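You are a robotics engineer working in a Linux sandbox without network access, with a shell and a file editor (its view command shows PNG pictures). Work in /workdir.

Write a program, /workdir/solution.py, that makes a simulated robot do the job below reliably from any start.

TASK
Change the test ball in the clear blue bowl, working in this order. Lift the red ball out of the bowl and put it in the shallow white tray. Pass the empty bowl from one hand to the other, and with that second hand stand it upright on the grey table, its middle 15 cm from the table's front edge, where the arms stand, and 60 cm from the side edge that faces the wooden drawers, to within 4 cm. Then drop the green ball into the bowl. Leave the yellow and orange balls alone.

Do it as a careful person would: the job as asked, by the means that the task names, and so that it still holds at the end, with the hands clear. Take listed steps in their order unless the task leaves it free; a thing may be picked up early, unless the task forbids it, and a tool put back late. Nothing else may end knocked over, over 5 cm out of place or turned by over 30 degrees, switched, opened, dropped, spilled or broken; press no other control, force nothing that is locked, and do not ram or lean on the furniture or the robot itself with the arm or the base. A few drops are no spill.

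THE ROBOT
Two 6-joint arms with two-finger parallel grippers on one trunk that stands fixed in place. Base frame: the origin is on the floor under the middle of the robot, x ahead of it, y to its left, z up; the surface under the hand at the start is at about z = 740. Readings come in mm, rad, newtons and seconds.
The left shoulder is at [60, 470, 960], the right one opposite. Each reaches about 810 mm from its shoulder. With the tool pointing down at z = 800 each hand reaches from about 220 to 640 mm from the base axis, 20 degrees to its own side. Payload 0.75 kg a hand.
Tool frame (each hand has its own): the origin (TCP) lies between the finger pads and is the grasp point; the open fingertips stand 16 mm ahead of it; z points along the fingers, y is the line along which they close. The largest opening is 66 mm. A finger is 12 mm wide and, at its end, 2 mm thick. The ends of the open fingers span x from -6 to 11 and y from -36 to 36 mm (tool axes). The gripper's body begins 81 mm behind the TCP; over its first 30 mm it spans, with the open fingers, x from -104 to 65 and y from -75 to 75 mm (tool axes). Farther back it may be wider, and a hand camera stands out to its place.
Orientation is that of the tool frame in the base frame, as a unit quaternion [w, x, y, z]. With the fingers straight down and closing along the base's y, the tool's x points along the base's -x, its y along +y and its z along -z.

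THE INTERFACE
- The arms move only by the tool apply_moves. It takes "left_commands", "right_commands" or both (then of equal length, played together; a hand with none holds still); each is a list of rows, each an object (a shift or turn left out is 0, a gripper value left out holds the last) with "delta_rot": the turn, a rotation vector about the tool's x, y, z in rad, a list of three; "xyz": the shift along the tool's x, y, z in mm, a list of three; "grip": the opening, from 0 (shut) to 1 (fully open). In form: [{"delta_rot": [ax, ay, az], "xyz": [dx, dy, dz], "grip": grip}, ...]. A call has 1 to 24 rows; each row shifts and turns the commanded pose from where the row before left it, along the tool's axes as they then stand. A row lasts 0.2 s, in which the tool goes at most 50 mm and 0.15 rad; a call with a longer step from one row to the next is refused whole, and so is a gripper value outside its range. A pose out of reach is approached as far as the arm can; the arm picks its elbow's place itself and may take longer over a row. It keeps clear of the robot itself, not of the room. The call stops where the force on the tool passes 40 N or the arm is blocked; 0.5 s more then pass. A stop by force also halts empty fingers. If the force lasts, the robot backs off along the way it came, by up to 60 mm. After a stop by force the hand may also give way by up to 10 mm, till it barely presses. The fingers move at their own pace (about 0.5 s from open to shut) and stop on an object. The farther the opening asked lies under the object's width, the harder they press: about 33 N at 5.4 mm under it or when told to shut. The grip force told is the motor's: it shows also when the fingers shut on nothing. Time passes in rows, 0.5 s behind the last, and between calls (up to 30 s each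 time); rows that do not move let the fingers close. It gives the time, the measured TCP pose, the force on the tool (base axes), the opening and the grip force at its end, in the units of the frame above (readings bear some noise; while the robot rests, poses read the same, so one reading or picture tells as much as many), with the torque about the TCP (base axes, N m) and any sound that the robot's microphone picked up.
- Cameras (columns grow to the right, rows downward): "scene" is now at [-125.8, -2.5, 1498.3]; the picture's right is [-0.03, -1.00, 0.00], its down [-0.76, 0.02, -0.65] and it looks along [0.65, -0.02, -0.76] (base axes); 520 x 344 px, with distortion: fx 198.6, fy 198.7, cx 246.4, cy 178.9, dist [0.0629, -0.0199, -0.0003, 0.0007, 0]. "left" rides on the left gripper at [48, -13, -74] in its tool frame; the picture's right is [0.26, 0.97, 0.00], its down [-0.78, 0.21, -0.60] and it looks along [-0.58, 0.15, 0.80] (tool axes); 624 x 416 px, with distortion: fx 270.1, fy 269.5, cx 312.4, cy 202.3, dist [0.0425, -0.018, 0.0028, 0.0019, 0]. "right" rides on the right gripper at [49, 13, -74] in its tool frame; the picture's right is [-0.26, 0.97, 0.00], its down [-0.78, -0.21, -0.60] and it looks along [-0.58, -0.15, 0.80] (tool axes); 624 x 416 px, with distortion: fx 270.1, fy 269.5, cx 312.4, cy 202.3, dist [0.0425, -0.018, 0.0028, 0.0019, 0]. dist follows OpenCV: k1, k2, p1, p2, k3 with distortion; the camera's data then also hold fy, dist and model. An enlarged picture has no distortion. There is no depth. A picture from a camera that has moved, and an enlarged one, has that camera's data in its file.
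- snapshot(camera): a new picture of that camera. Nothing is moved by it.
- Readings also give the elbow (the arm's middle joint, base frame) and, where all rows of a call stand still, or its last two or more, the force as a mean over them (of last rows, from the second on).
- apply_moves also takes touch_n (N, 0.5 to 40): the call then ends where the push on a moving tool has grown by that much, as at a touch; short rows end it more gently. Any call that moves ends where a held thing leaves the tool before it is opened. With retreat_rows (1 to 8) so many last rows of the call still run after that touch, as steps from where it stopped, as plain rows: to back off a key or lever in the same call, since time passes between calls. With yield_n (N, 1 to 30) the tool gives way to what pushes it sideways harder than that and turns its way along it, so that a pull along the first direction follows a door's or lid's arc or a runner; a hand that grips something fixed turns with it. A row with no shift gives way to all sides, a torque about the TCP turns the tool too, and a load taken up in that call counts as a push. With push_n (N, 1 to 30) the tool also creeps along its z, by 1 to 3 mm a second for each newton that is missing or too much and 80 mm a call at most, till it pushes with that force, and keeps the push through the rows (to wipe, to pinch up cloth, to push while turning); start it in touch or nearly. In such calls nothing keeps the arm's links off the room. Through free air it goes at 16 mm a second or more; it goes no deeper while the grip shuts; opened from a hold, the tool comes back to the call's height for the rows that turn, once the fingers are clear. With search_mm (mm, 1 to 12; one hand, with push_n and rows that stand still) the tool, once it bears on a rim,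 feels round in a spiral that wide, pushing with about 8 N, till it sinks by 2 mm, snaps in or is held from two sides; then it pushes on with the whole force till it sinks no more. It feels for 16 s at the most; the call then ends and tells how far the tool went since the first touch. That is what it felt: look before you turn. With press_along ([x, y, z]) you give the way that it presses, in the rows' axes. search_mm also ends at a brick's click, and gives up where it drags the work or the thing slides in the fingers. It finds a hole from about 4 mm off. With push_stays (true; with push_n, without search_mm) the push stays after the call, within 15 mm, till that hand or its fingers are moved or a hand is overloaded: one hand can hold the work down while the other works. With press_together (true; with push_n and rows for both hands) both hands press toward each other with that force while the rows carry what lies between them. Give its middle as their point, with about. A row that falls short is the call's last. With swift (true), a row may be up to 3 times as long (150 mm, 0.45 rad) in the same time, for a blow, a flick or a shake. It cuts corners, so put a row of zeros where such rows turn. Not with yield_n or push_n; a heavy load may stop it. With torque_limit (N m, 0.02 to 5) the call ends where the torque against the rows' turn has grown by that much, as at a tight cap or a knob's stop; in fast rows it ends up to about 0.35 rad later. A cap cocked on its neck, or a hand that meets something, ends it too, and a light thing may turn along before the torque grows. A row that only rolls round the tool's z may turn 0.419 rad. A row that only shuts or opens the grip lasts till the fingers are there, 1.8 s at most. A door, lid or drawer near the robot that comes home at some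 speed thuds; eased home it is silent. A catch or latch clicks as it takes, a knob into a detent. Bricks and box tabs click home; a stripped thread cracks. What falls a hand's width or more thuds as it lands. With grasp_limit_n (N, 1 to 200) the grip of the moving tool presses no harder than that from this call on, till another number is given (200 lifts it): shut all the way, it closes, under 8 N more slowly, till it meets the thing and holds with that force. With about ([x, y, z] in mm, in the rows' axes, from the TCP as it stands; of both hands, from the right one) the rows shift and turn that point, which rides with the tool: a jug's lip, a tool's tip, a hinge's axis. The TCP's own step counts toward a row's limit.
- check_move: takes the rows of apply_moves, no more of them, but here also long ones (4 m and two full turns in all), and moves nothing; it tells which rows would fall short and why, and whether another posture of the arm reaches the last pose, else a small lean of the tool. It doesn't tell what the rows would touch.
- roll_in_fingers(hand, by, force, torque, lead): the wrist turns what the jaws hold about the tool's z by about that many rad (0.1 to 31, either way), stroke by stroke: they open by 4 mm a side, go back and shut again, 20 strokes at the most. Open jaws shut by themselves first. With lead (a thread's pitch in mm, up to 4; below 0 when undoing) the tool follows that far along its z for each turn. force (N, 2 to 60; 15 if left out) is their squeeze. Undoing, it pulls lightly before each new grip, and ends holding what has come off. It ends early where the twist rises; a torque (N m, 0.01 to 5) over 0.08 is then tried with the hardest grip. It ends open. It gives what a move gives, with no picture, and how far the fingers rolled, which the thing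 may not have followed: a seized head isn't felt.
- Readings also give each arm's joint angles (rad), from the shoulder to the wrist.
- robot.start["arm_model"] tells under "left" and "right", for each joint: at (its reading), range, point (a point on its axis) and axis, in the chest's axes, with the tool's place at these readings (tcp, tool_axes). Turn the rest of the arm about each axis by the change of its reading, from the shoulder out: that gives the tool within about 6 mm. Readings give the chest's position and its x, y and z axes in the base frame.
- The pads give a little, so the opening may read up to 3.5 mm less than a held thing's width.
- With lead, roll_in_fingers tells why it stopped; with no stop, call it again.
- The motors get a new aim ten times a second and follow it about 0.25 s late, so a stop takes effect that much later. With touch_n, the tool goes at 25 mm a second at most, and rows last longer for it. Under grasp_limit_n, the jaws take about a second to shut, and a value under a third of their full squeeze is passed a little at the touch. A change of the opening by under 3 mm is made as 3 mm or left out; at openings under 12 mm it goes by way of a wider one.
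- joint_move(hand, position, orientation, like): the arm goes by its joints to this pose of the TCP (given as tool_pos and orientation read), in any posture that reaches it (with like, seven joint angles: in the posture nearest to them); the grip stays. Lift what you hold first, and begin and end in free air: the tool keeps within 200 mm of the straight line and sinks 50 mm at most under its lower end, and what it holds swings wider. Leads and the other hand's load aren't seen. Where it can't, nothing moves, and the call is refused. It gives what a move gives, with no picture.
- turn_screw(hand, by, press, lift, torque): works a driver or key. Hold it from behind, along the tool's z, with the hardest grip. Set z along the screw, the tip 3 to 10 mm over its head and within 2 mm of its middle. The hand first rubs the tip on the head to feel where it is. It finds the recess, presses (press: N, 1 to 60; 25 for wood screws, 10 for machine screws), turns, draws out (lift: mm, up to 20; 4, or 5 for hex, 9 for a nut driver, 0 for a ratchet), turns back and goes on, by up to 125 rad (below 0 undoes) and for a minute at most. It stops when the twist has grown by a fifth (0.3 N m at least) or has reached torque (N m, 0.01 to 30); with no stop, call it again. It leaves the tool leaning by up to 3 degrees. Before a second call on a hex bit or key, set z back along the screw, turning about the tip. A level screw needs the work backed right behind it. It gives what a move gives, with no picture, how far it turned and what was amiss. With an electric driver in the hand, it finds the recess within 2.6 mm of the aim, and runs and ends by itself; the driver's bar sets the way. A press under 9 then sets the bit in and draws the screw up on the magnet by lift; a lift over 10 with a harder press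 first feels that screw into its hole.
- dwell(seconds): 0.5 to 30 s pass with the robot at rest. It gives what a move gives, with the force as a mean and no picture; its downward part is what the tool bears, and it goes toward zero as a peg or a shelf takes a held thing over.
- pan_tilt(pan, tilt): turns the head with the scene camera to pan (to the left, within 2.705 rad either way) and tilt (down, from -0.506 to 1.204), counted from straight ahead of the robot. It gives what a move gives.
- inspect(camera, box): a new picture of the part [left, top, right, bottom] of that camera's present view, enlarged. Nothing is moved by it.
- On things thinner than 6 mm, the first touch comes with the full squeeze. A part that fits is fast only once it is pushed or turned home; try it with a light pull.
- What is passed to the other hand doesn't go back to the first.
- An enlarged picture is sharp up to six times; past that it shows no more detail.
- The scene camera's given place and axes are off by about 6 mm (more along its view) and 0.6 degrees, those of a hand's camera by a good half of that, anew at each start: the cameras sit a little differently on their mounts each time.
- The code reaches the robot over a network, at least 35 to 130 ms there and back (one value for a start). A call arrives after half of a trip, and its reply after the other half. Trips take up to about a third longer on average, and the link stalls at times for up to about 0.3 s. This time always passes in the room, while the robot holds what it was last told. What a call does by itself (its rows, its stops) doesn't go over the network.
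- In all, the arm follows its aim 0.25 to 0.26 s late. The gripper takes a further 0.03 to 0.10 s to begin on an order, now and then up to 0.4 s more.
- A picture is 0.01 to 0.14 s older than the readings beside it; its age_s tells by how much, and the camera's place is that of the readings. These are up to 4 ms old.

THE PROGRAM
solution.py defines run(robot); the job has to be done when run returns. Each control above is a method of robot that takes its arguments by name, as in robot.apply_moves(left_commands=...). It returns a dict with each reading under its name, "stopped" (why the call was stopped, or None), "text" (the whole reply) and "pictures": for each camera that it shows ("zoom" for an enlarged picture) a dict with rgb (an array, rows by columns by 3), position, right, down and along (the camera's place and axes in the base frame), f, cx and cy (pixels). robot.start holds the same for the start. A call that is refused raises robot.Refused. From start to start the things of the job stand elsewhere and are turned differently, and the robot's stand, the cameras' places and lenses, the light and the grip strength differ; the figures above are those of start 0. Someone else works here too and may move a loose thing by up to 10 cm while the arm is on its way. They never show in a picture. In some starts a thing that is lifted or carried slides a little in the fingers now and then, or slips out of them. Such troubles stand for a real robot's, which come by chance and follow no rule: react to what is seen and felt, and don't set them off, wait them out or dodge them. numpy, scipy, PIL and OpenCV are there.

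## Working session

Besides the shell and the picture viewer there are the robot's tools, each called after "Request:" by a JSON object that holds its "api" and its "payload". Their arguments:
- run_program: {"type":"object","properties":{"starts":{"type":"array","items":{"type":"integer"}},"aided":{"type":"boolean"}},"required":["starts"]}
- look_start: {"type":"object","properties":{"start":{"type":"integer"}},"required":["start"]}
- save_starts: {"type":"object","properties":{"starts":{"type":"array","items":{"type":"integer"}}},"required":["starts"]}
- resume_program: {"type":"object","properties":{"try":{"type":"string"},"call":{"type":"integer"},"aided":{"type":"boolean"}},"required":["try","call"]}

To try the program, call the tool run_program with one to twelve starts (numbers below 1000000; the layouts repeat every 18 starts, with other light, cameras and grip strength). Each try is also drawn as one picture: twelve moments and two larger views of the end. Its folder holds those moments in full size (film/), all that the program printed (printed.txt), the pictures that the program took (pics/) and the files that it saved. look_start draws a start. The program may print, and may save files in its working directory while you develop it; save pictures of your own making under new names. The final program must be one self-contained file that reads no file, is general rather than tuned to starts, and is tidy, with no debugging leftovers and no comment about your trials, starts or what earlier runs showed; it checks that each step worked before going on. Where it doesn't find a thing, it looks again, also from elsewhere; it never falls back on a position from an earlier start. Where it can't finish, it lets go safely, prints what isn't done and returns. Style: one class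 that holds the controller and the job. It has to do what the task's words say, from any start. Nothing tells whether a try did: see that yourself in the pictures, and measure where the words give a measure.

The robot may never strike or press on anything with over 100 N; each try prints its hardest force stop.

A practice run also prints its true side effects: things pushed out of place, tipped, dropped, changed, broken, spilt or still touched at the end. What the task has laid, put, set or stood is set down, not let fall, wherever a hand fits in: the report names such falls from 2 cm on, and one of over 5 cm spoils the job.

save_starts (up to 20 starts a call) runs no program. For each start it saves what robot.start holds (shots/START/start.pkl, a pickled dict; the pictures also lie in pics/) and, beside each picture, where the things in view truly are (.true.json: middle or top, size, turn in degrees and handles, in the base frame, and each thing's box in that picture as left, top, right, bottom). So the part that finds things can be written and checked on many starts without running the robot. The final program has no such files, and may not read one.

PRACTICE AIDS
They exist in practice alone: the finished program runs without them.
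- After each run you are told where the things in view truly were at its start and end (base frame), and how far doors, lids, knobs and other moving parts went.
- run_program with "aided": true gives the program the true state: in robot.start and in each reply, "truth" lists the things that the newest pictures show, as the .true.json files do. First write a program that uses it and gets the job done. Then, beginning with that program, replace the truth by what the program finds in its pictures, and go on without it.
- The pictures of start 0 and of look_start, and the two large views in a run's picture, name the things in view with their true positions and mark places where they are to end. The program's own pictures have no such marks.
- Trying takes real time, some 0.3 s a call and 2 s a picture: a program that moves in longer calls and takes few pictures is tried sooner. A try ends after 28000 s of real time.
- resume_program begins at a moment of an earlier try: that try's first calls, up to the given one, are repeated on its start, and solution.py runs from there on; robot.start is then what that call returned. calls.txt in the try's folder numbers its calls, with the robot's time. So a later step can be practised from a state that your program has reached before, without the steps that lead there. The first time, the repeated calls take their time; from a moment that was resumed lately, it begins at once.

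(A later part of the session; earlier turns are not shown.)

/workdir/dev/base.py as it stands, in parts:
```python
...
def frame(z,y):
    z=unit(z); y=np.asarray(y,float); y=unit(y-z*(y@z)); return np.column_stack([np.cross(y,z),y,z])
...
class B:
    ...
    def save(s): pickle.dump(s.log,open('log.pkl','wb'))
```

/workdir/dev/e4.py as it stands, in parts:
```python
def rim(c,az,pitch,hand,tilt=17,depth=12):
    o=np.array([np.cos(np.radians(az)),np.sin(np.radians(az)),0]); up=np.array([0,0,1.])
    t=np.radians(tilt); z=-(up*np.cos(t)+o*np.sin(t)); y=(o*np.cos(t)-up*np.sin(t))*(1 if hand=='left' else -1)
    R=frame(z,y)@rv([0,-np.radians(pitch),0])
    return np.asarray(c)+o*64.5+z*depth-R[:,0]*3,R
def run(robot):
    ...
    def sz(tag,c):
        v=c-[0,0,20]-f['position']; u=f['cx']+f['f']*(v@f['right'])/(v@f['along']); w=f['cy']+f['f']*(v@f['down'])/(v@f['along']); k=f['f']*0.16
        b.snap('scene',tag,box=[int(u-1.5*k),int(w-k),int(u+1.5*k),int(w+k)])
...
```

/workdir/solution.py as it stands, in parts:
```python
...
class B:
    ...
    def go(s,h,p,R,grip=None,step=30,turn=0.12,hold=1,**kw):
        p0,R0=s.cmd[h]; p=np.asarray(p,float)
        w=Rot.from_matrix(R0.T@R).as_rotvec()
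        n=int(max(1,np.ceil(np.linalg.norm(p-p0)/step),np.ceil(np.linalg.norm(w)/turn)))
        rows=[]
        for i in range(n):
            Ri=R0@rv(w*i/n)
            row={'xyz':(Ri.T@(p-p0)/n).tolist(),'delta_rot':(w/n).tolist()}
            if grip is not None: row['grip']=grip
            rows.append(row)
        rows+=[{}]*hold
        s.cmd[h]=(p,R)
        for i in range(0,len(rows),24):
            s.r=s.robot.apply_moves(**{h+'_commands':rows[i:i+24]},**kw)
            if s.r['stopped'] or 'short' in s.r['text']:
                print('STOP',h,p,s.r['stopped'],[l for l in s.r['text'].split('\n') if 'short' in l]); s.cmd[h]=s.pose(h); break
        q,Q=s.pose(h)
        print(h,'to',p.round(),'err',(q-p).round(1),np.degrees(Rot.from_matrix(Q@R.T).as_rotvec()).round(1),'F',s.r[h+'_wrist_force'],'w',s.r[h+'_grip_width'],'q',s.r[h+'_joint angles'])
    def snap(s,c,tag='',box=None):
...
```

View /tmp/a.png

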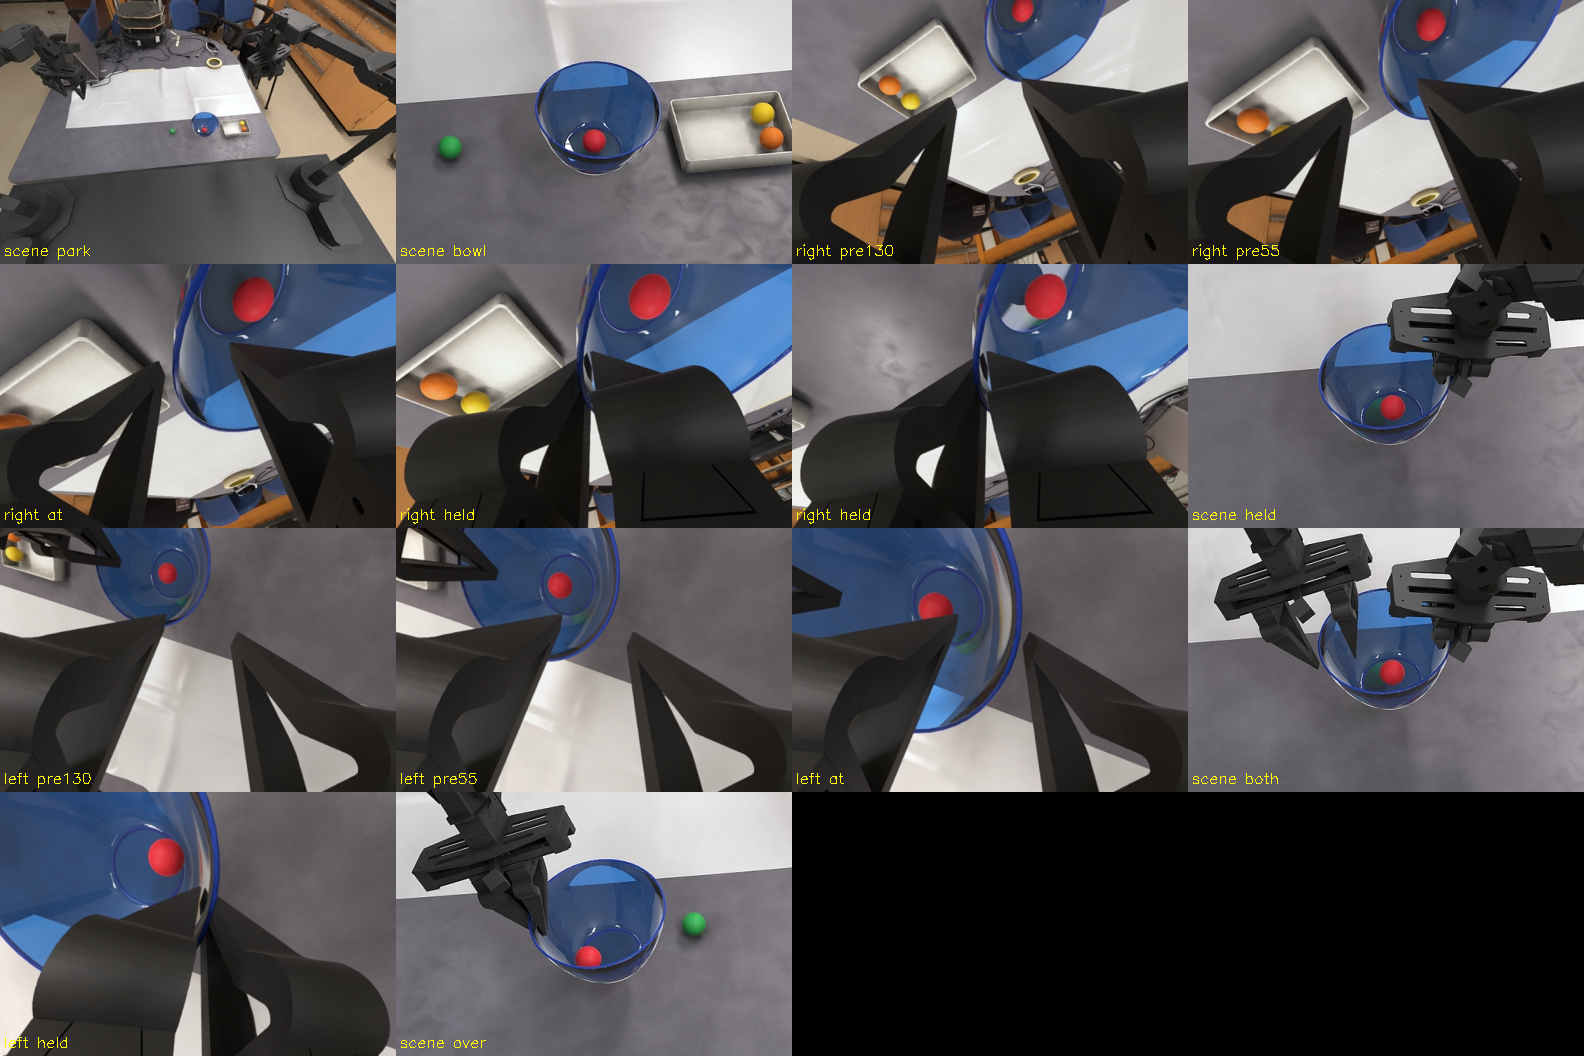

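```bash
cd /workdir; python3 - <<'E'
import pickle,numpy as np,cv2
from PIL import Image
rows=[]
for run,ks in(('007_start14',(1,3,12)),('007_start1',(11,)),('004_start2',(9,))):
    L=pickle.load(open(f'/workdir/runs/{run}/log.pkl','rb'))
    for k in ks:
        im=cv2.resize(L[k]['pic']['rgb'],(624,416))
        f=cv2.GaussianBlur(im.astype(np.float32),(0,0),0.9); r,g,b=f[...,0],f[...,1],f[...,2]
        m1=(b-np.maximum(g,r))/(b+30)
        m2=(b-g-0.6*np.abs(g-r))/(b+30)
        m3=(b-g-0.6*np.abs(g-r))/100
        rows.append(np.hstack([cv2.resize(x,(396,264),interpolation=cv2.INTER_AREA) for x in [im]+[np.repeat(np.clip(m*400+30,0,255).astype(np.uint8)[...,None],3,2) for m in(m1,m2,m3)]]))
Image.fromarray(np.vstack(rows)).save('/tmp/a.png')
E
```

```text
(no output)
```

View /tmp/a.png

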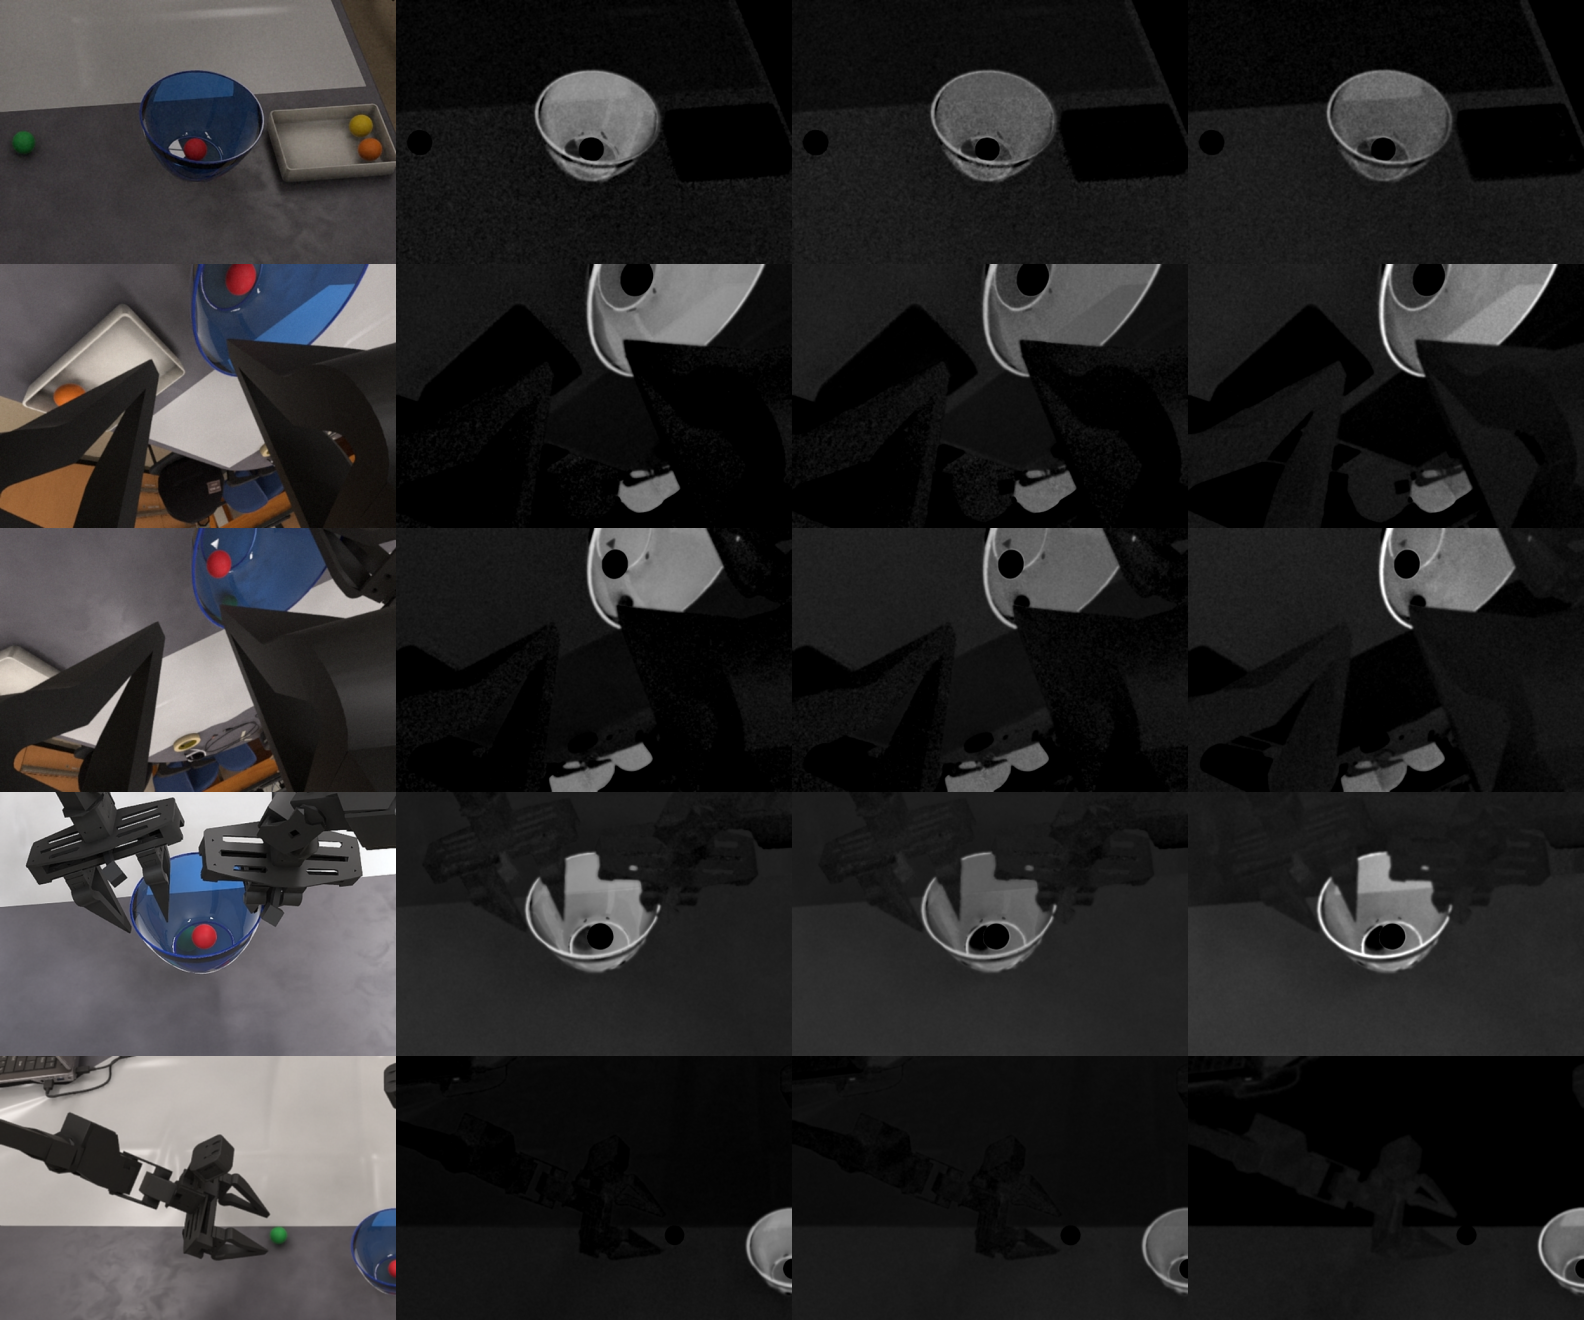

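```bash
cd /workdir; cat > dev/p1_head.py <<'E'
"""Change the test ball in the blue bowl: red ball to the tray, bowl from hand to hand
and onto its mark, green ball into the bowl.

Lengths are in mm. A pose is a pair (position, rotation matrix) in the base frame.
"""
import itertools
from types import SimpleNamespace

import cv2
import numpy as np
from scipy.ndimage import map_coordinates, maximum_filter
from scipy.optimize import least_squares
from scipy.spatial.transform import Rotation

UP = np.array([0.0, 0.0, 1.0])

# The job.
FROM_FRONT, FROM_SIDE = 150.0, 600.0
TABLE_Z = 740.0

# The things.
BALL_R = 13.0
FLOOR = 4.0                             # thickness of the bottoms of bowl and tray
RIM_R, RIM_H = 64.7, 76.0               # middle of the bowl's rim
RING_R, RING_H = 30.0, 4.0              # crease round the bowl's flat bottom
BOWL_WALL = np.array([[31, 3], [39, 12], [47, 27], [55.5, 48], [61.5, 65], [RIM_R, RIM_H]])
TRAY_HALF, TRAY_H = np.array([63.5, 43.5]), 24.5
COLOURS = {                             # range of hue, and the RGB mix that shows the ball best
    "red": ((-25, 11), (1, -0.5, -0.5)),
    "orange": ((14, 35), (1, 0, -1)),
    "yellow": ((37, 70), (0.5, 0.5, -1)),
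    "green": ((95, 170), (-0.5, 1, -0.5)),
}

# The robot.
SIDE = {"left": 1.0, "right": -1.0}
FULL_OPENING = 66.0
TIP_Z = 16.0
E
cat > dev/p2_vision.py <<'E'


# ---------------------------------------------------------------- geometry

def unit(v):
    v = np.asarray(v, float)
    return v / np.linalg.norm(v, axis=-1, keepdims=True)


def turn(rotation_vector):
    return Rotation.from_rotvec(rotation_vector).as_matrix()


def turn_vector(matrix):
    return Rotation.from_matrix(matrix).as_rotvec()


def swing(a, b):
    """The least rotation that takes direction a to direction b."""
    normal = np.cross(a, b)
    sine = np.linalg.norm(normal)
    return turn(normal * np.arctan2(sine, a @ b) / max(sine, 1e-12))


def heading(angle):
    return np.stack([np.cos(angle), np.sin(angle), np.zeros_like(angle)], -1)


def at_height(point, z):
    return np.array([point[0], point[1], z], float)


def level_distance(a, b):
    return np.linalg.norm(np.asarray(a)[..., :2] - np.asarray(b)[..., :2], axis=-1)


def grid(*ranges):
    return np.stack(np.meshgrid(*ranges, indexing="ij"), -1).reshape(-1, len(ranges))


def steps(limit, step):
    count = int(round(limit / step))
    return np.arange(-count, count + 1) * step


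def finger_section(z, opening, side):
    """Corners of a finger's cross-section at z in the tool frame: inner face, then outer."""
    back = TIP_Z - z
    front_x, rear_x = min(9.3 + 0.204 * back, 26), max(-0.7 - 0.35 * back, -26)
    inner = side * (opening / 2 + min(0.095 * back, 6))
    outer = side * (opening / 2 + min(2.2 + 0.417 * back, 28))
    return np.array([[front_x, inner, z], [rear_x, inner, z], [front_x, outer, z], [rear_x, outer, z]])


# ---------------------------------------------------------------- pictures

def make_view(picture):
    left, _, right = np.linalg.svd(np.column_stack([picture[k] for k in ("right", "down", "along")]))
    rgb = cv2.GaussianBlur(np.asarray(picture["rgb"], np.float32), (0, 0), 0.8)
    return SimpleNamespace(
        rgb=rgb, position=np.array(picture["position"], float), axes=left @ right,
        focal=np.array([picture["f"], picture.get("fy", picture["f"])]),
        middle=np.array([picture["cx"], picture["cy"]]),
        dist=np.array(picture.get("dist", np.zeros(5)), float),
        free=np.ones(rgb.shape[:2], np.float32))


def project(view, points):
    """Pixels of points; far outside the picture for those that the lens doesn't take in."""
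    local = (points - view.position) @ view.axes
    depth = np.maximum(local[..., 2], 1e-3)
    x, y = local[..., 0] / depth, local[..., 1] / depth
    r2 = np.minimum(x * x + y * y, 3.0)
    k1, k2, p1, p2, k3 = view.dist
    radial = 1 + r2 * (k1 + r2 * (k2 + r2 * k3))
    xy = np.clip(x * y, -1.5, 1.5)
    bent = np.stack([x * radial + 2 * p1 * xy + p2 * (r2 + 2 * np.minimum(x * x, 3)),
                     y * radial + 2 * p2 * xy + p1 * (r2 + 2 * np.minimum(y * y, 3))], -1)
    return np.clip(bent * view.focal + view.middle, -5000, 5000)


def rays(view, pixels):
    (fx, fy), (cx, cy) = view.focal, view.middle
    flat = cv2.undistortPoints(np.asarray(pixels, float).reshape(-1, 1, 2),
                               np.array([[fx, 0, cx], [0, fy, cy], [0, 0, 1]]), view.dist)[:, 0]
    return unit(np.column_stack([flat, np.ones(len(flat))])) @ view.axes.T


def on_plane(view, ray, z):
    return view.position + ray * (z - view.position[2]) / np.minimum(ray[..., 2:], -1e-3)


def sample(image, pixels):
    return map_coordinates(image, [pixels[..., 1], pixels[..., 0]], order=1, cval=0.0)


def curve_normals(view, points, tangents):
    """Pixels of points on a curve, and the curve's normals in the picture."""
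    pixels = project(view, points)
    along = project(view, points + 0.5 * tangents) - pixels
    return pixels, unit(along[..., ::-1] * [1, -1] + 1e-9)


def peaks(pixels, normals, offsets, response):
    """Best pixel along each normal (offsets: a row for each pixel), and the response there."""
    values = response(pixels[:, None] + offsets[..., None] * normals[:, None])
    rows, best = np.arange(len(pixels)), values.argmax(1)
    inside = (best > 0) & (best < values.shape[1] - 1)
    offset = np.broadcast_to(offsets, values.shape)[rows, best]
    return pixels + offset[:, None] * normals, values[rows, best] * inside


def top_view(view, image, low, high, z, step):
    """The picture laid out on a level plane (rows along x, columns along y), and where it is valid."""
    xs, ys = np.arange(low[0], high[0], step), np.arange(low[1], high[1], step)
    pixels = project(view, grid(xs, ys, [z])).reshape(len(xs), len(ys), 2)
    return sample(image, pixels), sample(view.free, pixels) > 0.99


def hide_fingers(view, tool, opening):
    for side in (-1, 1):
        corners = np.vstack([finger_section(z, opening, side) for z in (TIP_Z, 0, -20, -40, -50, -60)])
        pixels = project(view, tool[0] + corners @ tool[1].T)
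        hull = cv2.convexHull(np.round(pixels).astype(np.int32))
        cv2.fillConvexPoly(view.free, hull, 0.0)
        cv2.polylines(view.free, [hull], True, 0.0, 5)


def fit_mount(view, opening):
    """Where a hand's camera sits, from the outline of the fingertips in a view given in the tool
    frame. Returns (position, axes), or None if the outline doesn't show."""
    points, tangents = [], []
    for side in (-1, 1):
        tip, shank = finger_section(TIP_Z, opening, side), finger_section(-14, opening, side)
        for a, b, count in ((shank[2], tip[2], 16), (tip[0], tip[1], 8), (tip[1], shank[1], 16)):
            points.append(a + np.linspace(0.08, 0.92, count)[:, None] * (b - a))
            tangents.append(np.tile(-side * unit(b - a), (count, 1)))
    points, tangents = np.vstack(points), np.vstack(tangents)
    light = view.rgb.max(2) + 12

    def moved(x):
        return SimpleNamespace(**{**vars(view), "position": view.position + x[:3], "axes": view.axes @ turn(x[3:])})

    shifts = grid(steps(12, 1), steps(10, 1), steps(12, 2))
    _, normals = curve_normals(view, points, tangents)
    pixels = project(view, points - shifts[:, None])
    contrast = np.log((sample(light, pixels + 4 * normals) + 1) / (sample(light, pixels - 4 * normals) + 1))
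    x = np.r_[shifts[np.clip(contrast, -0.5, 0.5).mean(1).argmax()], 0, 0, 0]
    for reach in (6, 4, 3):
        pixels, normals = curve_normals(moved(x), points, tangents)
        half = 0.7 * normals[:, None]
        edge, _ = peaks(pixels, normals, steps(reach, 0.25)[None],
                        lambda p: sample(light, p + half) - sample(light, p - half))
        fit = least_squares(lambda x: np.r_[((project(moved(x), points) - edge) * normals).sum(1) / 0.5,
                                            x[:3] / 3.5, x[3:] / 0.005], x, loss="soft_l1", x_scale="jac")
        x = fit.x
    good = np.abs(fit.fun[:len(points)]) < 2
    if min(half.mean() for half in np.split(good, 2)) < 0.6:
        return None
    return moved(x).position, moved(x).axes


def fit_cone(directions, tolerance):
    """Axis and half angle of the cone through most of the directions, and which lie on it."""
    picks = np.random.default_rng(0).integers(len(directions), size=(80, 3))
    a, b, c = directions[picks].transpose(1, 0, 2)
    normals = np.cross(b - a, c - a)
    normals = normals[np.linalg.norm(normals, axis=1) > 1e-12]
    axes = unit(normals) * np.sign(normals @ directions.mean(0))[:, None]
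    angles = np.arccos(np.clip(axes @ directions.T, -1, 1))
    radii = np.arccos(np.clip((axes * a[np.linalg.norm(np.cross(b - a, c - a), axis=1) > 1e-12]).sum(1), -1, 1))
    off = (angles - radii[:, None]) / tolerance
    best = ((np.abs(off) < 1).sum(1) - 0.5 * (off > 2).sum(1)).argmax()
    good = np.abs(off[best]) < 1
    for _ in range(2):
        scaled = np.linalg.lstsq(directions[good], np.ones(good.sum()), rcond=None)[0]
        axis, radius = unit(scaled), np.arccos(min(1 / np.linalg.norm(scaled), 1))
        good = np.abs(np.arccos(np.clip(directions @ axis, -1, 1)) - radius) < tolerance
        if good.sum() < 4:
            break
    return axis, radius, good


def find_balls(view, colour):
    """Round patches of that colour: the ray to each, its place as told by its size, and a score."""
    (low, high), mix = COLOURS[colour]
    hsv = cv2.cvtColor(view.rgb / 255, cv2.COLOR_RGB2HSV)
    hue = (hsv[..., 0] + 60) % 360 - 60
    mask = (hue > low) & (hue < high) & (hsv[..., 1] > 0.4) & (hsv[..., 2] > 0.1)
    mask = cv2.morphologyEx(mask.astype(np.uint8), cv2.MORPH_OPEN, np.ones((3, 3), np.uint8))
    strength = view.rgb @ np.array(mix, np.float32)
    contours = cv2.findContours(mask, cv2.RETR_EXTERNAL, cv2.CHAIN_APPROX_NONE)[0]
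    pixel, found = 1 / view.focal[0], []
    for contour in sorted(contours, key=cv2.contourArea, reverse=True)[:25]:
        area = cv2.contourArea(contour)
        if area < 25 or area < 0.6 * cv2.contourArea(cv2.convexHull(contour)):
            continue
        size = np.sqrt(area / np.pi)
        axis, radius, _ = fit_cone(rays(view, contour[:, 0]), (0.7 + 0.02 * size) * pixel)
        if not 0.4 * size < radius / pixel < 2 * size:
            continue
        for reach in (2.5 + 0.06 * size, 2.0):
            ring = heading(np.linspace(0, 2 * np.pi, 48, endpoint=False)) @ swing(UP, axis).T
            pixels = project(view, view.position + 100 * (axis + np.tan(radius) * ring))
            normals = unit(pixels - project(view, view.position + 100 * axis) + 1e-9)
            half = 0.8 * normals[:, None]
            edge, rise = peaks(pixels, normals, steps(reach, 0.125)[None],
                               lambda p: sample(strength, p - half) - sample(strength, p + half))
            clear = (rise > max(0.25 * rise.max(), 2)) & (sample(view.free, edge + 2 * normals) > 0.99)
            if clear.sum() < 16:
                break
            axis, radius, good = fit_cone(rays(view, edge[clear]), (0.4 + 0.01 * size) * pixel)
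        else:
            if good.sum() >= 18 and radius > pixel:
                found.append(SimpleNamespace(ray=axis, centre=view.position + axis * BALL_R / np.sin(radius),
                                             score=good.sum() / 48))
    return found


def bowl_curves(rim, axis):
    """Points on the bowl's rim (the first 90) and on the crease of its bottom, with tangents."""
    tilt = swing(UP, axis)
    angles = np.r_[np.linspace(0, 2 * np.pi, 90, endpoint=False), np.linspace(0, 2 * np.pi, 40, endpoint=False)]
    radii = np.repeat([RIM_R, RING_R], [90, 40])[:, None]
    drops = np.repeat([0, RIM_H - RING_H], [90, 40])[:, None]
    return rim + (radii * heading(angles) - drops * UP) @ tilt.T, heading(angles + np.pi / 2) @ tilt.T


def find_bowl(view, rim, axis, span, height_doubt, tilt_doubt):
    """The bowl (middle of its rim, and axis) within span of the given place, or None."""
    red, green, blue = view.rgb.transpose(2, 0, 1)
    violet = np.maximum((blue - green - 0.6 * np.abs(green - red)) / (blue + 30), 0)
    scale = view.focal[0] / np.linalg.norm(rim - view.position)
    ridges = np.maximum(violet - cv2.morphologyEx(violet, cv2.MORPH_OPEN, np.ones((int(5 * scale) + 5,) * 2)) - 0.03, 0)
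    ridges = cv2.GaussianBlur(np.minimum(ridges * (violet > 0.2), 0.12), (0, 0), 2.5 * scale) * view.free

    xs, ys, zs = steps(span[0], 4), steps(span[1], 4), steps(height_doubt, 6)
    shifts = grid(xs, ys, zs)
    outline = bowl_curves(rim, axis)[0][::3]
    votes = sample(ridges, project(view, outline + shifts[:, None])).sum(1).reshape(len(xs), len(ys), len(zs))
    tops = np.where(votes == maximum_filter(votes, 5), votes, 0).ravel()
    best = None
    for index in np.argsort(-tops)[:3]:
        if tops[index] > 0.5 * tops.max():
            bowl = refine_bowl(view, violet, rim + shifts[index], axis, rim[2], height_doubt, tilt_doubt)
            if bowl and (best is None or bowl.score > best.score):
                best = bowl
    return best


def refine_bowl(view, violet, rim, axis, height, height_doubt, tilt_doubt):
    def pose(x):
        return x[:3], turn([x[3], x[4], 0]) @ axis

    x = np.r_[rim, 0, 0]
    for reach in (9, 6, 4, 2.5, 2):
        points, tangents = bowl_curves(*pose(x))
        pixels, normals = curve_normals(view, points, tangents)
        scale = view.focal[0] / np.maximum((points - view.position) @ view.axes[:, 2], 20)
        flank = (np.maximum(2.5 * scale, 2.5)[:, None] * normals)[:, None]
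        along = 1.5 * normals[:, None, ::-1] * [1, -1]

        def ridge(p):
            mid, one, other = (sum(sample(violet, p + side * flank + k * along) for k in (-1, 0, 1)) / 3
                               for side in (0, -1, 1))
            return (mid - 0.75 * np.maximum(one, other) - 0.25 * np.minimum(one, other)) * (mid > 0.2)

        found, height_of_ridge = peaks(pixels, normals, np.maximum(reach * scale, 2)[:, None] * steps(1, 0.04), ridge)
        in_view = sample(view.free, pixels) > 0.99
        seen = in_view & (height_of_ridge > 0.04) & (sample(view.free, found) > 0.99)
        if seen[:90].sum() < 15:
            return None
        slack = (0.3 + 0.12 * reach) * scale + 0.3

        def misses(x):
            return (((project(view, bowl_curves(*pose(x))[0]) - found) * normals).sum(1) / slack)[seen]

        def cost(x):
            miss = misses(x)
            return np.r_[0.5 * np.sign(miss) * np.sqrt(np.log1p(miss ** 2)),
                         (x[2] - height) / max(height_doubt, 1), x[3:] / tilt_doubt]

        x = least_squares(cost, x, x_scale=[1, 1, 1, 0.02, 0.02], max_nfev=12).x
    seen[seen] = np.abs(misses(x)) < 1.5
    if seen[:90].sum() < max(20, 0.45 * in_view[:90].sum()):
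        return None
    return SimpleNamespace(rim=pose(x)[0], axis=pose(x)[1], score=seen.sum() / len(seen))


def find_tray(view, low, high):
    """The tray (middle and heading of its long side) with its middle between low and high, or None."""
    light = np.log(view.rgb.min(2) + 15)
    step, margin = 2.0, 44
    low, high = np.asarray(low[:2], float), np.asarray(high[:2], float)
    flat, valid = top_view(view, light, low - margin * step, high + margin * step, TABLE_Z + TRAY_H, step)
    flat = cv2.GaussianBlur(flat, (0, 0), 0.7)
    valid = cv2.erode(valid.astype(np.uint8), np.ones((9, 9), np.uint8))
    long, short = np.linspace(-54, 54, 13), np.linspace(-34, 34, 9)
    sides = [(grid(long, [s * TRAY_HALF[1]]), [0, s]) for s in (-1, 1)]
    sides += [(grid([s * TRAY_HALF[0]], short), [s, 0]) for s in (-1, 1)]
    rows, columns = flat.shape[0] - 2 * margin, flat.shape[1] - 2 * margin

    def shifted(offset):
        return cv2.warpAffine(flat, np.array([[1, 0, -offset[1]], [0, 1, -offset[0]]]), flat.shape[::-1])

    best = SimpleNamespace(score=0.0)
    for angle in np.radians(np.arange(0, 180, 3)):
        spin = turn(angle * UP)[:2, :2]
        totals = []
        for points, outward in sides:
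            offset = spin @ outward * 5 / step
            brighter = np.clip((flat - shifted(offset)) / 0.25, -1, 1)
            line = valid * np.minimum(brighter, 0.5 + np.clip((flat - shifted(-offset)) / 0.15, -1, 0.5))
            totals.append(np.mean([line[i:i + rows, j:j + columns]
                                   for i, j in np.round(points @ spin.T / step).astype(int) + margin], 0))
        score = np.mean(totals, 0)
        if score.max() > best.score:
            middle = low + step * np.array(np.unravel_index(score.argmax(), score.shape))
            best = SimpleNamespace(centre=at_height(middle, TABLE_Z), angle=angle, score=float(score.max()))
    return best if best.score > 0.4 else None


def find_edge(view, anchor, outward, distances, length, turn_doubt):
    """The table's edge: the straight line at which grey gives way to the beige floor, at one of
    the distances from anchor along outward. Returns its outward normal and distance, or None."""
    red, green, blue = view.rgb.transpose(2, 0, 1)
    beige = np.clip(((red + green) / 2 - blue) / (green + 40), -0.1, 0.25)
    light = np.log(green + 15)
    along, best = steps(length / 2, 6), SimpleNamespace(score=0.0)
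    offsets = np.arange(distances[0] - 16, distances[1] + 16, 1.0)
    for angle in steps(turn_doubt, 0.008):
        normal = turn(angle * UP) @ outward
        pixels = project(view, at_height(anchor, TABLE_Z) + offsets[:, None, None] * normal
                         + along[:, None] * np.cross(UP, normal))
        tint, bright = sample(beige, pixels), sample(light, pixels)
        valid = sample(view.free, pixels) > 0.99
        at = np.arange(16, len(offsets) - 16)
        rise = [np.clip((tint[at + k] - tint[at - k]) / 0.08, -1, 1) for k in (2, 6, 14)]
        lit = bright[at + 4] > bright[at - 4] - 0.1
        score = (np.mean(rise, 0) * lit * valid[at - 14] * valid[at + 14]).sum(1) * 6
        if score.max() > best.score:
            best = SimpleNamespace(normal=normal, distance=offsets[at[score.argmax()]], score=score.max())
    return best if best.score > 70 else None
E
cat > dev/v.py <<'E'
import pickle,json,time,sys
from PIL import Image
exec(open('/workdir/dev/p1_head.py').read()+open('/workdir/dev/p2_vision.py').read())
np.set_printoptions(precision=1,suppress=True,linewidth=200)
def qmat(q): return Rotation.from_quat([q[1],q[2],q[3],q[0]]).as_matrix()
def truth(s):
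    T=json.load(open(f'/workdir/shots/{s}/pics/000_scene.true.json'))['things']; o={}
    b=[t for t in T if t['name']=='bowl'][0]['centre']; o['bowl']=np.array([b[0],b[1],816.])
    for t in T:
        if t['name']=='ball':
            x,y,z=t['centre']; o['green' if z<755 else 'red' if abs(y-b[1])<5 else 'yellow' if x>b[0] else 'orange']=np.array(t['centre'])
        if t['name']=='ball tray': o['tray']=np.array(t['centre'])
        if t['name']=='table front strip': o['goal']=np.array(t['top'])+[10,-10,0]
    return o
E
cat > dev/t6.py <<'E'
exec(open('/workdir/dev/v.py').read())
E=[];t0=time.time()
for s in range(38):
    d=pickle.load(open(f'shots/{s}/start.pkl','rb')); T=truth(s)
    v=make_view(d['pictures']['scene'])
    b=find_bowl(v,np.array([420,0,816.]),UP,(200,400),0,0.02)
    tr=find_tray(v,(250,-480),(600,300))
    e=find_edge(v,np.array([480,0,0.]),np.array([0,-1,0.]),(250,700),400,0.15)
    o={}
    for c in COLOURS:
        f=[on_plane(v,x.ray,T[c][2])-T[c] for x in find_balls(v,c)]; f=[x for x in f if np.linalg.norm(x)<60]
        o[c]=f[0][:2] if f else None
    print(s,'bowl',b and ((b.rim-T['bowl'])[:2],round(b.score,2)),'tray',tr and ((tr.centre-T['tray'])[:2],round(np.degrees(tr.angle)),round(tr.score,2)),'edge',e and (round(-e.distance-(T['goal'][1]-600)),round(np.degrees(e.normal[0]),1),round(e.score)),o['red'],o['green'])
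print(time.time()-t0)
E
python3 dev/t6.py | sed 's/np.float64//g; s/array//g'
```

```text
0 bowl None tray None edge (8, (-1.4), 337) None None
1 bowl None tray None edge (-7, (-0.9), 347) None None
2 bowl None tray None edge (-17, (-0.5), 359) [ 4.5 -8.3] None
3 bowl None tray None edge (3, (-1.4), 343) [-5.1  0.3] None
4 bowl None tray None edge (-7, (-0.9), 318) [ 2.7 -0.4] None
5 bowl None tray None edge (-3, (-1.4), 324) None None
6 bowl None tray None edge (-6, (-0.5), 344) [14.4 -1.3] None
7 bowl None tray None edge (3, (-0.5), 344) None None
8 bowl None tray None edge (12, (-0.9), 327) None None
9 bowl None tray None edge (-5, (-0.9), 306) [19.9  2.1] None
10 bowl None tray None edge (-20, (-0.5), 257) None None
11 bowl None tray None edge (-10, (0.0), 341) [ 0.6 -2.5] None
12 bowl None tray None edge (3, (-4.1), 245) None None
13 bowl None tray None edge (-3, (0.9), 338) [-3.1 -2.1] None
14 bowl None tray None edge (-2, (0.0), 323) None None
15 bowl None tray None edge (-8, (-0.5), 374) [ 9.8 -0.3] None
16 bowl None tray None edge (0, (-0.5), 334) [-2.1 -0.3] None
17 bowl None tray None edge (-4, (-2.3), 343) [13.1  2.6] [15.5  4.4]
18 bowl None tray None edge (-6, (-0.9), 345) [-1.1 -3.7] None
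19 bowl None tray None edge (9, (0.0), 336) [-5.5 10. ] None
20 bowl None tray None edge (8, (-0.9), 343) None None
21 bowl None tray None edge (-20, (-0.5), 336) None None
22 bowl None tray None edge (-11, (-2.3), 285) [ 7.6 -0.8] None
23 bowl None tray None edge (-8, (-1.4), 345) [ 3.8 -5.8] [ 4.2 -4.4]
24 bowl None tray None edge (-6, (-0.9), 352) [ 9.8 -2.1] None
25 bowl None tray None edge (-3, (0.5), 343) [ 1.6 -2.1] None
26 bowl None tray None edge (12, (-1.4), 343) None None
27 bowl None tray None edge (-13, (-0.5), 326) None None
28 bowl None tray None edge (-11, (1.8), 261) None [-13.4  -4.9]
29 bowl None tray None edge (-5, (-0.5), 380) [-7.6 -9. ] None
30 bowl None tray None edge (-13, (-0.5), 324) [ 8.4 -2. ] None
31 bowl None tray None edge (-12, (-0.9), 312) None None
32 bowl None tray None edge (-12, (-0.5), 328) None None
33 bowl None tray None edge (-7, (-1.4), 345) [-2.6 -2.8] [-1.9 -2.1]
34 bowl None tray None edge (-13, (-1.8), 305) None None
35 bowl None tray None edge (-4, (-0.9), 369) [12.5  0.2] None
36 bowl None tray None edge (-1, (-0.5), 323) [0.2 4.5] None
37 bowl None tray None edge (2, (-1.4), 347) None None
20.87714910507202
```

```bash
cd /workdir; cat > dev/t7.py <<'E'
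exec(open('/workdir/dev/v.py').read())
for run,s in(('007_start1',1),('007_start14',14)):
    L=pickle.load(open(f'runs/{run}/log.pkl','rb'))
    d=pickle.load(open(f'shots/{s}/start.pkl','rb'))
    for h in('left','right'):
        print(h,'start',(d['pictures'][h]['position']-d[h+'_tool_pos'])@qmat(d[h+'_orientation']),end=' ')
        for e in L:
            if e['cam']==h: print((e['pic']['position']-e['r'][h+'_tool_pos'])@qmat(e['r'][h+'_orientation']),end=' ')
        print()
E
python3 dev/t7.py
```

```text
left start [ 49.4 -12.8 -73.5] [ 49.  -12.6 -73.2] [ 49.2 -12.7 -73.3] [ 49.2 -12.9 -73.4] [ 49.1 -12.7 -73.2] 
right start [ 48.   12.6 -74.3] [ 48.1  12.8 -74. ] [ 48.1  12.9 -73.9] [ 48.4  12.6 -73.9] [ 48.2  12.9 -74.2] [ 48.3  12.7 -73.9] [ 48.5  12.7 -74.3] 
left start [ 47.6 -13.5 -73.6] [ 47.7 -13.  -73.8] [ 47.5 -13.  -73.6] [ 47.7 -12.8 -73.7] [ 47.8 -12.6 -73.9] 
right start [ 48.5  13.4 -74. ] [ 49.   13.2 -74. ] [ 49.   13.2 -74. ] [ 49.1  13.4 -74.3] [ 49.   13.2 -73.9] [ 48.8  13.5 -73.8] [ 48.7  13.8 -74.2] 
```

```bash
cd /workdir; df -h . | tail -1; python3 - <<'E'
s=open('dev/p1_head.py').read()
s=s[:s.index('# The robot.')]+'''# The robot.
SIDE = {"left": 1.0, "right": -1.0}
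OTHER = {"left": "right", "right": "left"}
DOWN = np.diag([-1.0, 1.0, -1.0])       # tool axes with the fingers straight down
FULL_OPENING, BALL_OPENING, RIM_OPENING = 66.0, 42.0, 46.0
TIP_Z, WRIST_Z = 16.0, -200.0           # along the tool's z
STRETCH = 594.0                         # farthest that the wrist is sent from the shoulder
BALL_SEAT = np.array([3.5, 0.0, 7.5])   # middle of a gripped ball, in the tool frame
RIM_LEAN, RIM_DEPTH = 0.3, 12.0         # a grip on the bowl: lean of the wall, TCP below the rim
FRICTION_LAG = 12.0                     # how far the aim has to rise before a lowered hand follows
STANDOFF = 115.0                        # distance from which a hand first looks and approaches
TRAVEL_Z = 872.0                        # TCP height that clears everything on the table
CARRY_H = 42.0                          # the bowl's bottom above the table while it is carried
'''
open('dev/p1_head.py','w').write(s)
E
cat > dev/p3_shapes.py <<'E'


# ---------------------------------------------------------------- grips and clearances

def tool_axes(yaw, pitch=0.0, roll=0.0):
    """Fingers down with the hand's camera looking toward yaw; pitch swings the fingers that way."""
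    return turn(yaw * UP) @ DOWN @ turn([0, -pitch, 0]) @ turn([roll, 0, 0])


def backed(pose, distance):
    return pose[0] - distance * pose[1][:, 2], pose[1]


def standing_bowl(place, lift=0.0):
    return SimpleNamespace(rim=at_height(place, TABLE_Z + RIM_H + lift), axis=UP)


def rim_grip(hand, bowl, azimuth, pitch):
    """The pose that pinches the bowl's wall on the side given by azimuth."""
    tilt = swing(UP, bowl.axis)
    along_wall = tilt @ tool_axes(azimuth - SIDE[hand] * np.pi / 2, roll=SIDE[hand] * RIM_LEAN)
    axes = along_wall @ turn([0, -pitch, 0])
    on_rim = bowl.rim + RIM_R * tilt @ heading(azimuth)
    return on_rim + RIM_DEPTH * along_wall[:, 2] - BALL_SEAT[0] * axes[:, 0], axes


def hand_points(hand, opening):
    """Points on the side of the gripper that faces the work, in the tool frame; the fingertips first."""
    fingers = [finger_section(z, opening, side) for z in (TIP_Z, 6, -4, -14, -24, -34, -44, -54, -64) for side in (-1, 1)]
    rail = grid([-22, 0, 22], np.linspace(-77, 77, 13), [-74])
    camera = grid([40, 52, 65], np.array([-11, 11]) - 13 * SIDE[hand], [-68, -88])
    bracket = grid([-104, -80, -55], [-22, 0, 22], [-86])
    return np.vstack(fingers + [rail, camera, bracket])


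def gap_to(name, thing, points):
    """Distance from points to the wall of the bowl or the tray, or to a ball."""
    if name == "bowl":
        flat = np.stack([level_distance(points, thing.rim), points[..., 2] - thing.rim[2] + RIM_H], -1)
        a, b = BOWL_WALL[:-1], BOWL_WALL[1:]
        share = np.clip(((flat[..., None, :] - a) * (b - a)).sum(-1) / ((b - a) ** 2).sum(-1), 0, 1)
        return np.linalg.norm(flat[..., None, :] - a - share[..., None] * (b - a), axis=-1).min(-1) - 2
    if name == "tray":
        return np.hypot(tray_inset(thing, points), np.maximum(points[..., 2] - TABLE_Z - TRAY_H, 0)) - 2
    return np.linalg.norm(points - thing.centre, axis=-1) - BALL_R


def tray_inset(tray, points):
    """How far points lie inside the tray's wall, seen from above; negative outside."""
    beyond = np.abs(((points - tray.centre) @ turn(tray.angle * UP))[..., :2]) - TRAY_HALF
    return -np.linalg.norm(np.maximum(beyond, 0), axis=-1) - np.minimum(beyond.max(-1), 0)


def place_of(thing):
    return thing.rim if hasattr(thing, "rim") else thing.centre
E
cat > dev/p4_job.py <<'E'


class BowlJob:
    """Controller and job. A step that fails raises RuntimeError; the job then frees the hands,
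    looks at the table anew and goes on with whatever is left to do."""

    def __init__(self, robot):
        self.robot = robot
        self.reading = robot.start
        self.aim = {hand: self.pose(hand) for hand in SIDE}
        chest, chest_axes = np.array(robot.start["chest position"]), np.array(robot.start["chest axes"])
        self.shoulder = {hand: chest + np.array(robot.start["arm_model"][hand]["point"][1]) @ chest_axes
                         for hand in SIDE}
        self.told_mount = {}        # each hand's camera in the tool frame, as the robot tells it
        for hand in SIDE:
            view, (position, axes) = make_view(robot.start["pictures"][hand]), self.pose(hand)
            self.told_mount[hand] = (view.position - position) @ axes, axes.T @ view.axes
        self.mount = {}             # the same, as measured against the fingertips
        self.head = None            # the scene camera
        self.things = {}            # where the things were last seen
        self.front = None           # the table's edges: (outward normal, its product with a point on the edge)
        self.side = None
        self.held = {hand: None for hand in SIDE}
        self.second_hand = None     # the hand that the bowl has been passed to

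    # ------------------------------------------------------------ moving

    def pose(self, hand):
        w, x, y, z = self.reading[hand + "_orientation"]
        return np.array(self.reading[hand + "_tool_pos"], float), Rotation.from_quat([x, y, z, w]).as_matrix()

    def opening(self, hand):
        return self.reading[hand + "_grip_width"]

    def strain(self, hand, pose):
        """How hard it is for the arm to reach a pose: 0 if easy, infinite if out of reach."""
        position, axes = pose
        arm = position + WRIST_Z * axes[:, 2] - self.shoulder[hand]
        length, ahead = np.linalg.norm(arm), -swing(axes[:, 2], -UP) @ axes[:, 0]
        twist = np.arccos(np.clip(unit(at_height(arm, 0)) @ ahead, -1, 1))
        if length > STRETCH or np.hypot(*arm[:2]) < 170 or twist > 2.45:
            return np.inf
        return (max(length - 540, 0) / 25) ** 2 + 0.4 * twist ** 2

    def rows_to(self, hand, target, stride):
        """Rows from the aim to target along a straight line. The hand twists by way of its easy
        heading, never through the end of the last joint's range."""
        easy = -0.7 * SIDE[hand]

        def lean_and_twist(axes):
            lean = swing(-UP, axes[:, 2])
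            level = turn(-easy * UP) @ lean.T @ axes @ DOWN
            return np.r_[turn_vector(lean)[:2], np.arctan2(level[1, 0], level[0, 0])]

        position, axes = self.aim[hand]
        shift, start = target[0] - position, lean_and_twist(axes)
        change = lean_and_twist(target[1]) - start
        angle = np.linalg.norm(change[:2]) + abs(change[2])
        count = int(np.ceil(max(np.linalg.norm(shift) / stride, angle / min(0.13, stride / 150), 1)))
        rows = []
        for k in range(1, count + 1):
            lean_x, lean_y, twist = start + change * k / count
            following = turn([lean_x, lean_y, 0]) @ tool_axes(easy + twist)
            rows.append({"xyz": (shift @ axes / count).tolist(), "delta_rot": turn_vector(axes.T @ following).tolist()})
            axes = following
        self.aim[hand] = target
        return rows

    def play(self, hand, rows):
        for first in range(0, len(rows), 24):
            self.reading = self.robot.apply_moves(**{hand + "_commands": rows[first:first + 24]})
            trouble = self.reading["stopped"] or ("out of reach" in self.reading["text"] and "out of reach")
            if trouble:
                self.aim[hand] = self.pose(hand)
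                raise RuntimeError(f"the {hand} hand was stopped: {trouble}")

    def move(self, hand, *targets, stride=30.0):
        if self.held[hand]:
            stride = min(stride, 18.0)
        self.play(hand, [row for target in targets for row in self.rows_to(hand, target, stride)] + [{}])

    def nudge(self, hand, target, stride=12.0):
        """Move the aim by what the hand is short of target, which takes up the joints' lag."""
        (position, axes), (aim, aim_axes) = self.pose(hand), self.aim[hand]
        self.move(hand, (aim + target[0] - position, target[1] @ axes.T @ aim_axes), stride=stride)

    def settle(self, hand, target, tolerance=3.0):
        for _ in range(3):
            if np.linalg.norm(target[0] - self.pose(hand)[0]) > tolerance:
                self.nudge(hand, target)

    def travel(self, hand, target):
        """Go to target above the things on the table."""
        (position, axes), way = self.aim[hand], []
        if position[2] < TRAVEL_Z:
            way.append((at_height(position, TRAVEL_Z), axes))
        if target[0][2] < TRAVEL_Z:
            way.append((at_height(target[0], TRAVEL_Z), target[1]))
        self.move(hand, *way, target)

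    def withdraw(self, hand, distance):
        """Back out along the fingers."""
        position, axes = self.pose(hand)
        lifted = position + FRICTION_LAG * UP, self.aim[hand][1]
        self.move(hand, lifted, (lifted[0] - distance * axes[:, 2], lifted[1]), stride=12.0)

    def lower(self, hand, height):
        """Bring down what the hand holds, about that high above its support, till it rests."""
        position, axes = self.pose(hand)
        rest = position - height * UP
        self.settle(hand, (rest + min(14, height) * UP, axes), 4.0)
        stalls, following = 0, False
        while self.aim[hand][0][2] > rest[2] - 40:
            before = self.pose(hand)[0][2]
            self.move(hand, (self.aim[hand][0] - 4 * UP, self.aim[hand][1]))
            sunk = before - self.pose(hand)[0][2]
            following = following or sunk > 2.5
            stalls = stalls + 1 if sunk < 1.8 else 0
            if stalls >= (2 if following else 6):
                self.move(hand, (self.aim[hand][0] + 5 * UP, self.aim[hand][1]))
                return
        raise RuntimeError(f"the {hand} hand felt no support under its load")

    def set_opening(self, hand, opening):
        self.play(hand, [{"grip": opening / FULL_OPENING}, {}])

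    def grasp(self, hand, name):
        self.set_opening(hand, 0.0)
        self.held[hand] = name
        self.check_grip(hand)

    def grips(self, hand):
        low, high = (0.5, 8) if self.held[hand] == "bowl" else (2 * BALL_R - 7, 2 * BALL_R + 3)
        return self.held[hand] is not None and low < self.opening(hand) < high

    def check_grip(self, hand):
        if not self.grips(hand):
            raise RuntimeError(f"the {hand} hand doesn't hold the {self.held[hand]} (opening {self.opening(hand)})")

    def release(self, hand, opening):
        self.held[hand] = None
        widths = np.linspace(self.opening(hand), opening, 5)[1:]
        self.play(hand, [{"grip": float(width) / FULL_OPENING} for width in widths] + [{}])

    def park(self, hand):
        """Move the hand up and aside, out of the scene camera's way."""
        target = np.array([390, 340 * SIDE[hand], 1050.0]), tool_axes(-0.35 * SIDE[hand])
        if np.linalg.norm(target[0] - self.aim[hand][0]) > 1:
            self.travel(hand, target)

    # ------------------------------------------------------------ seeing

    def calibrate(self, hand, picture):
        view = make_view(picture)
        view.position, view.axes = self.told_mount[hand]
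        mount = fit_mount(view, self.opening(hand))
        if mount is not None:
            self.mount[hand] = mount

    def look(self, hand):
        """A picture of the hand's camera, placed by its measured mount."""
        view = make_view(self.robot.snapshot(camera=hand)["pictures"][hand])
        offset, axes = self.told_mount[hand]
        tool_turn = view.axes @ axes.T
        view.tool = view.position - tool_turn @ offset, tool_turn
        offset, axes = self.mount[hand]
        view.position, view.axes = view.tool[0] + tool_turn @ offset, tool_turn @ axes
        hide_fingers(view, view.tool, self.opening(hand))
        return view

    def head_view(self, low, high):
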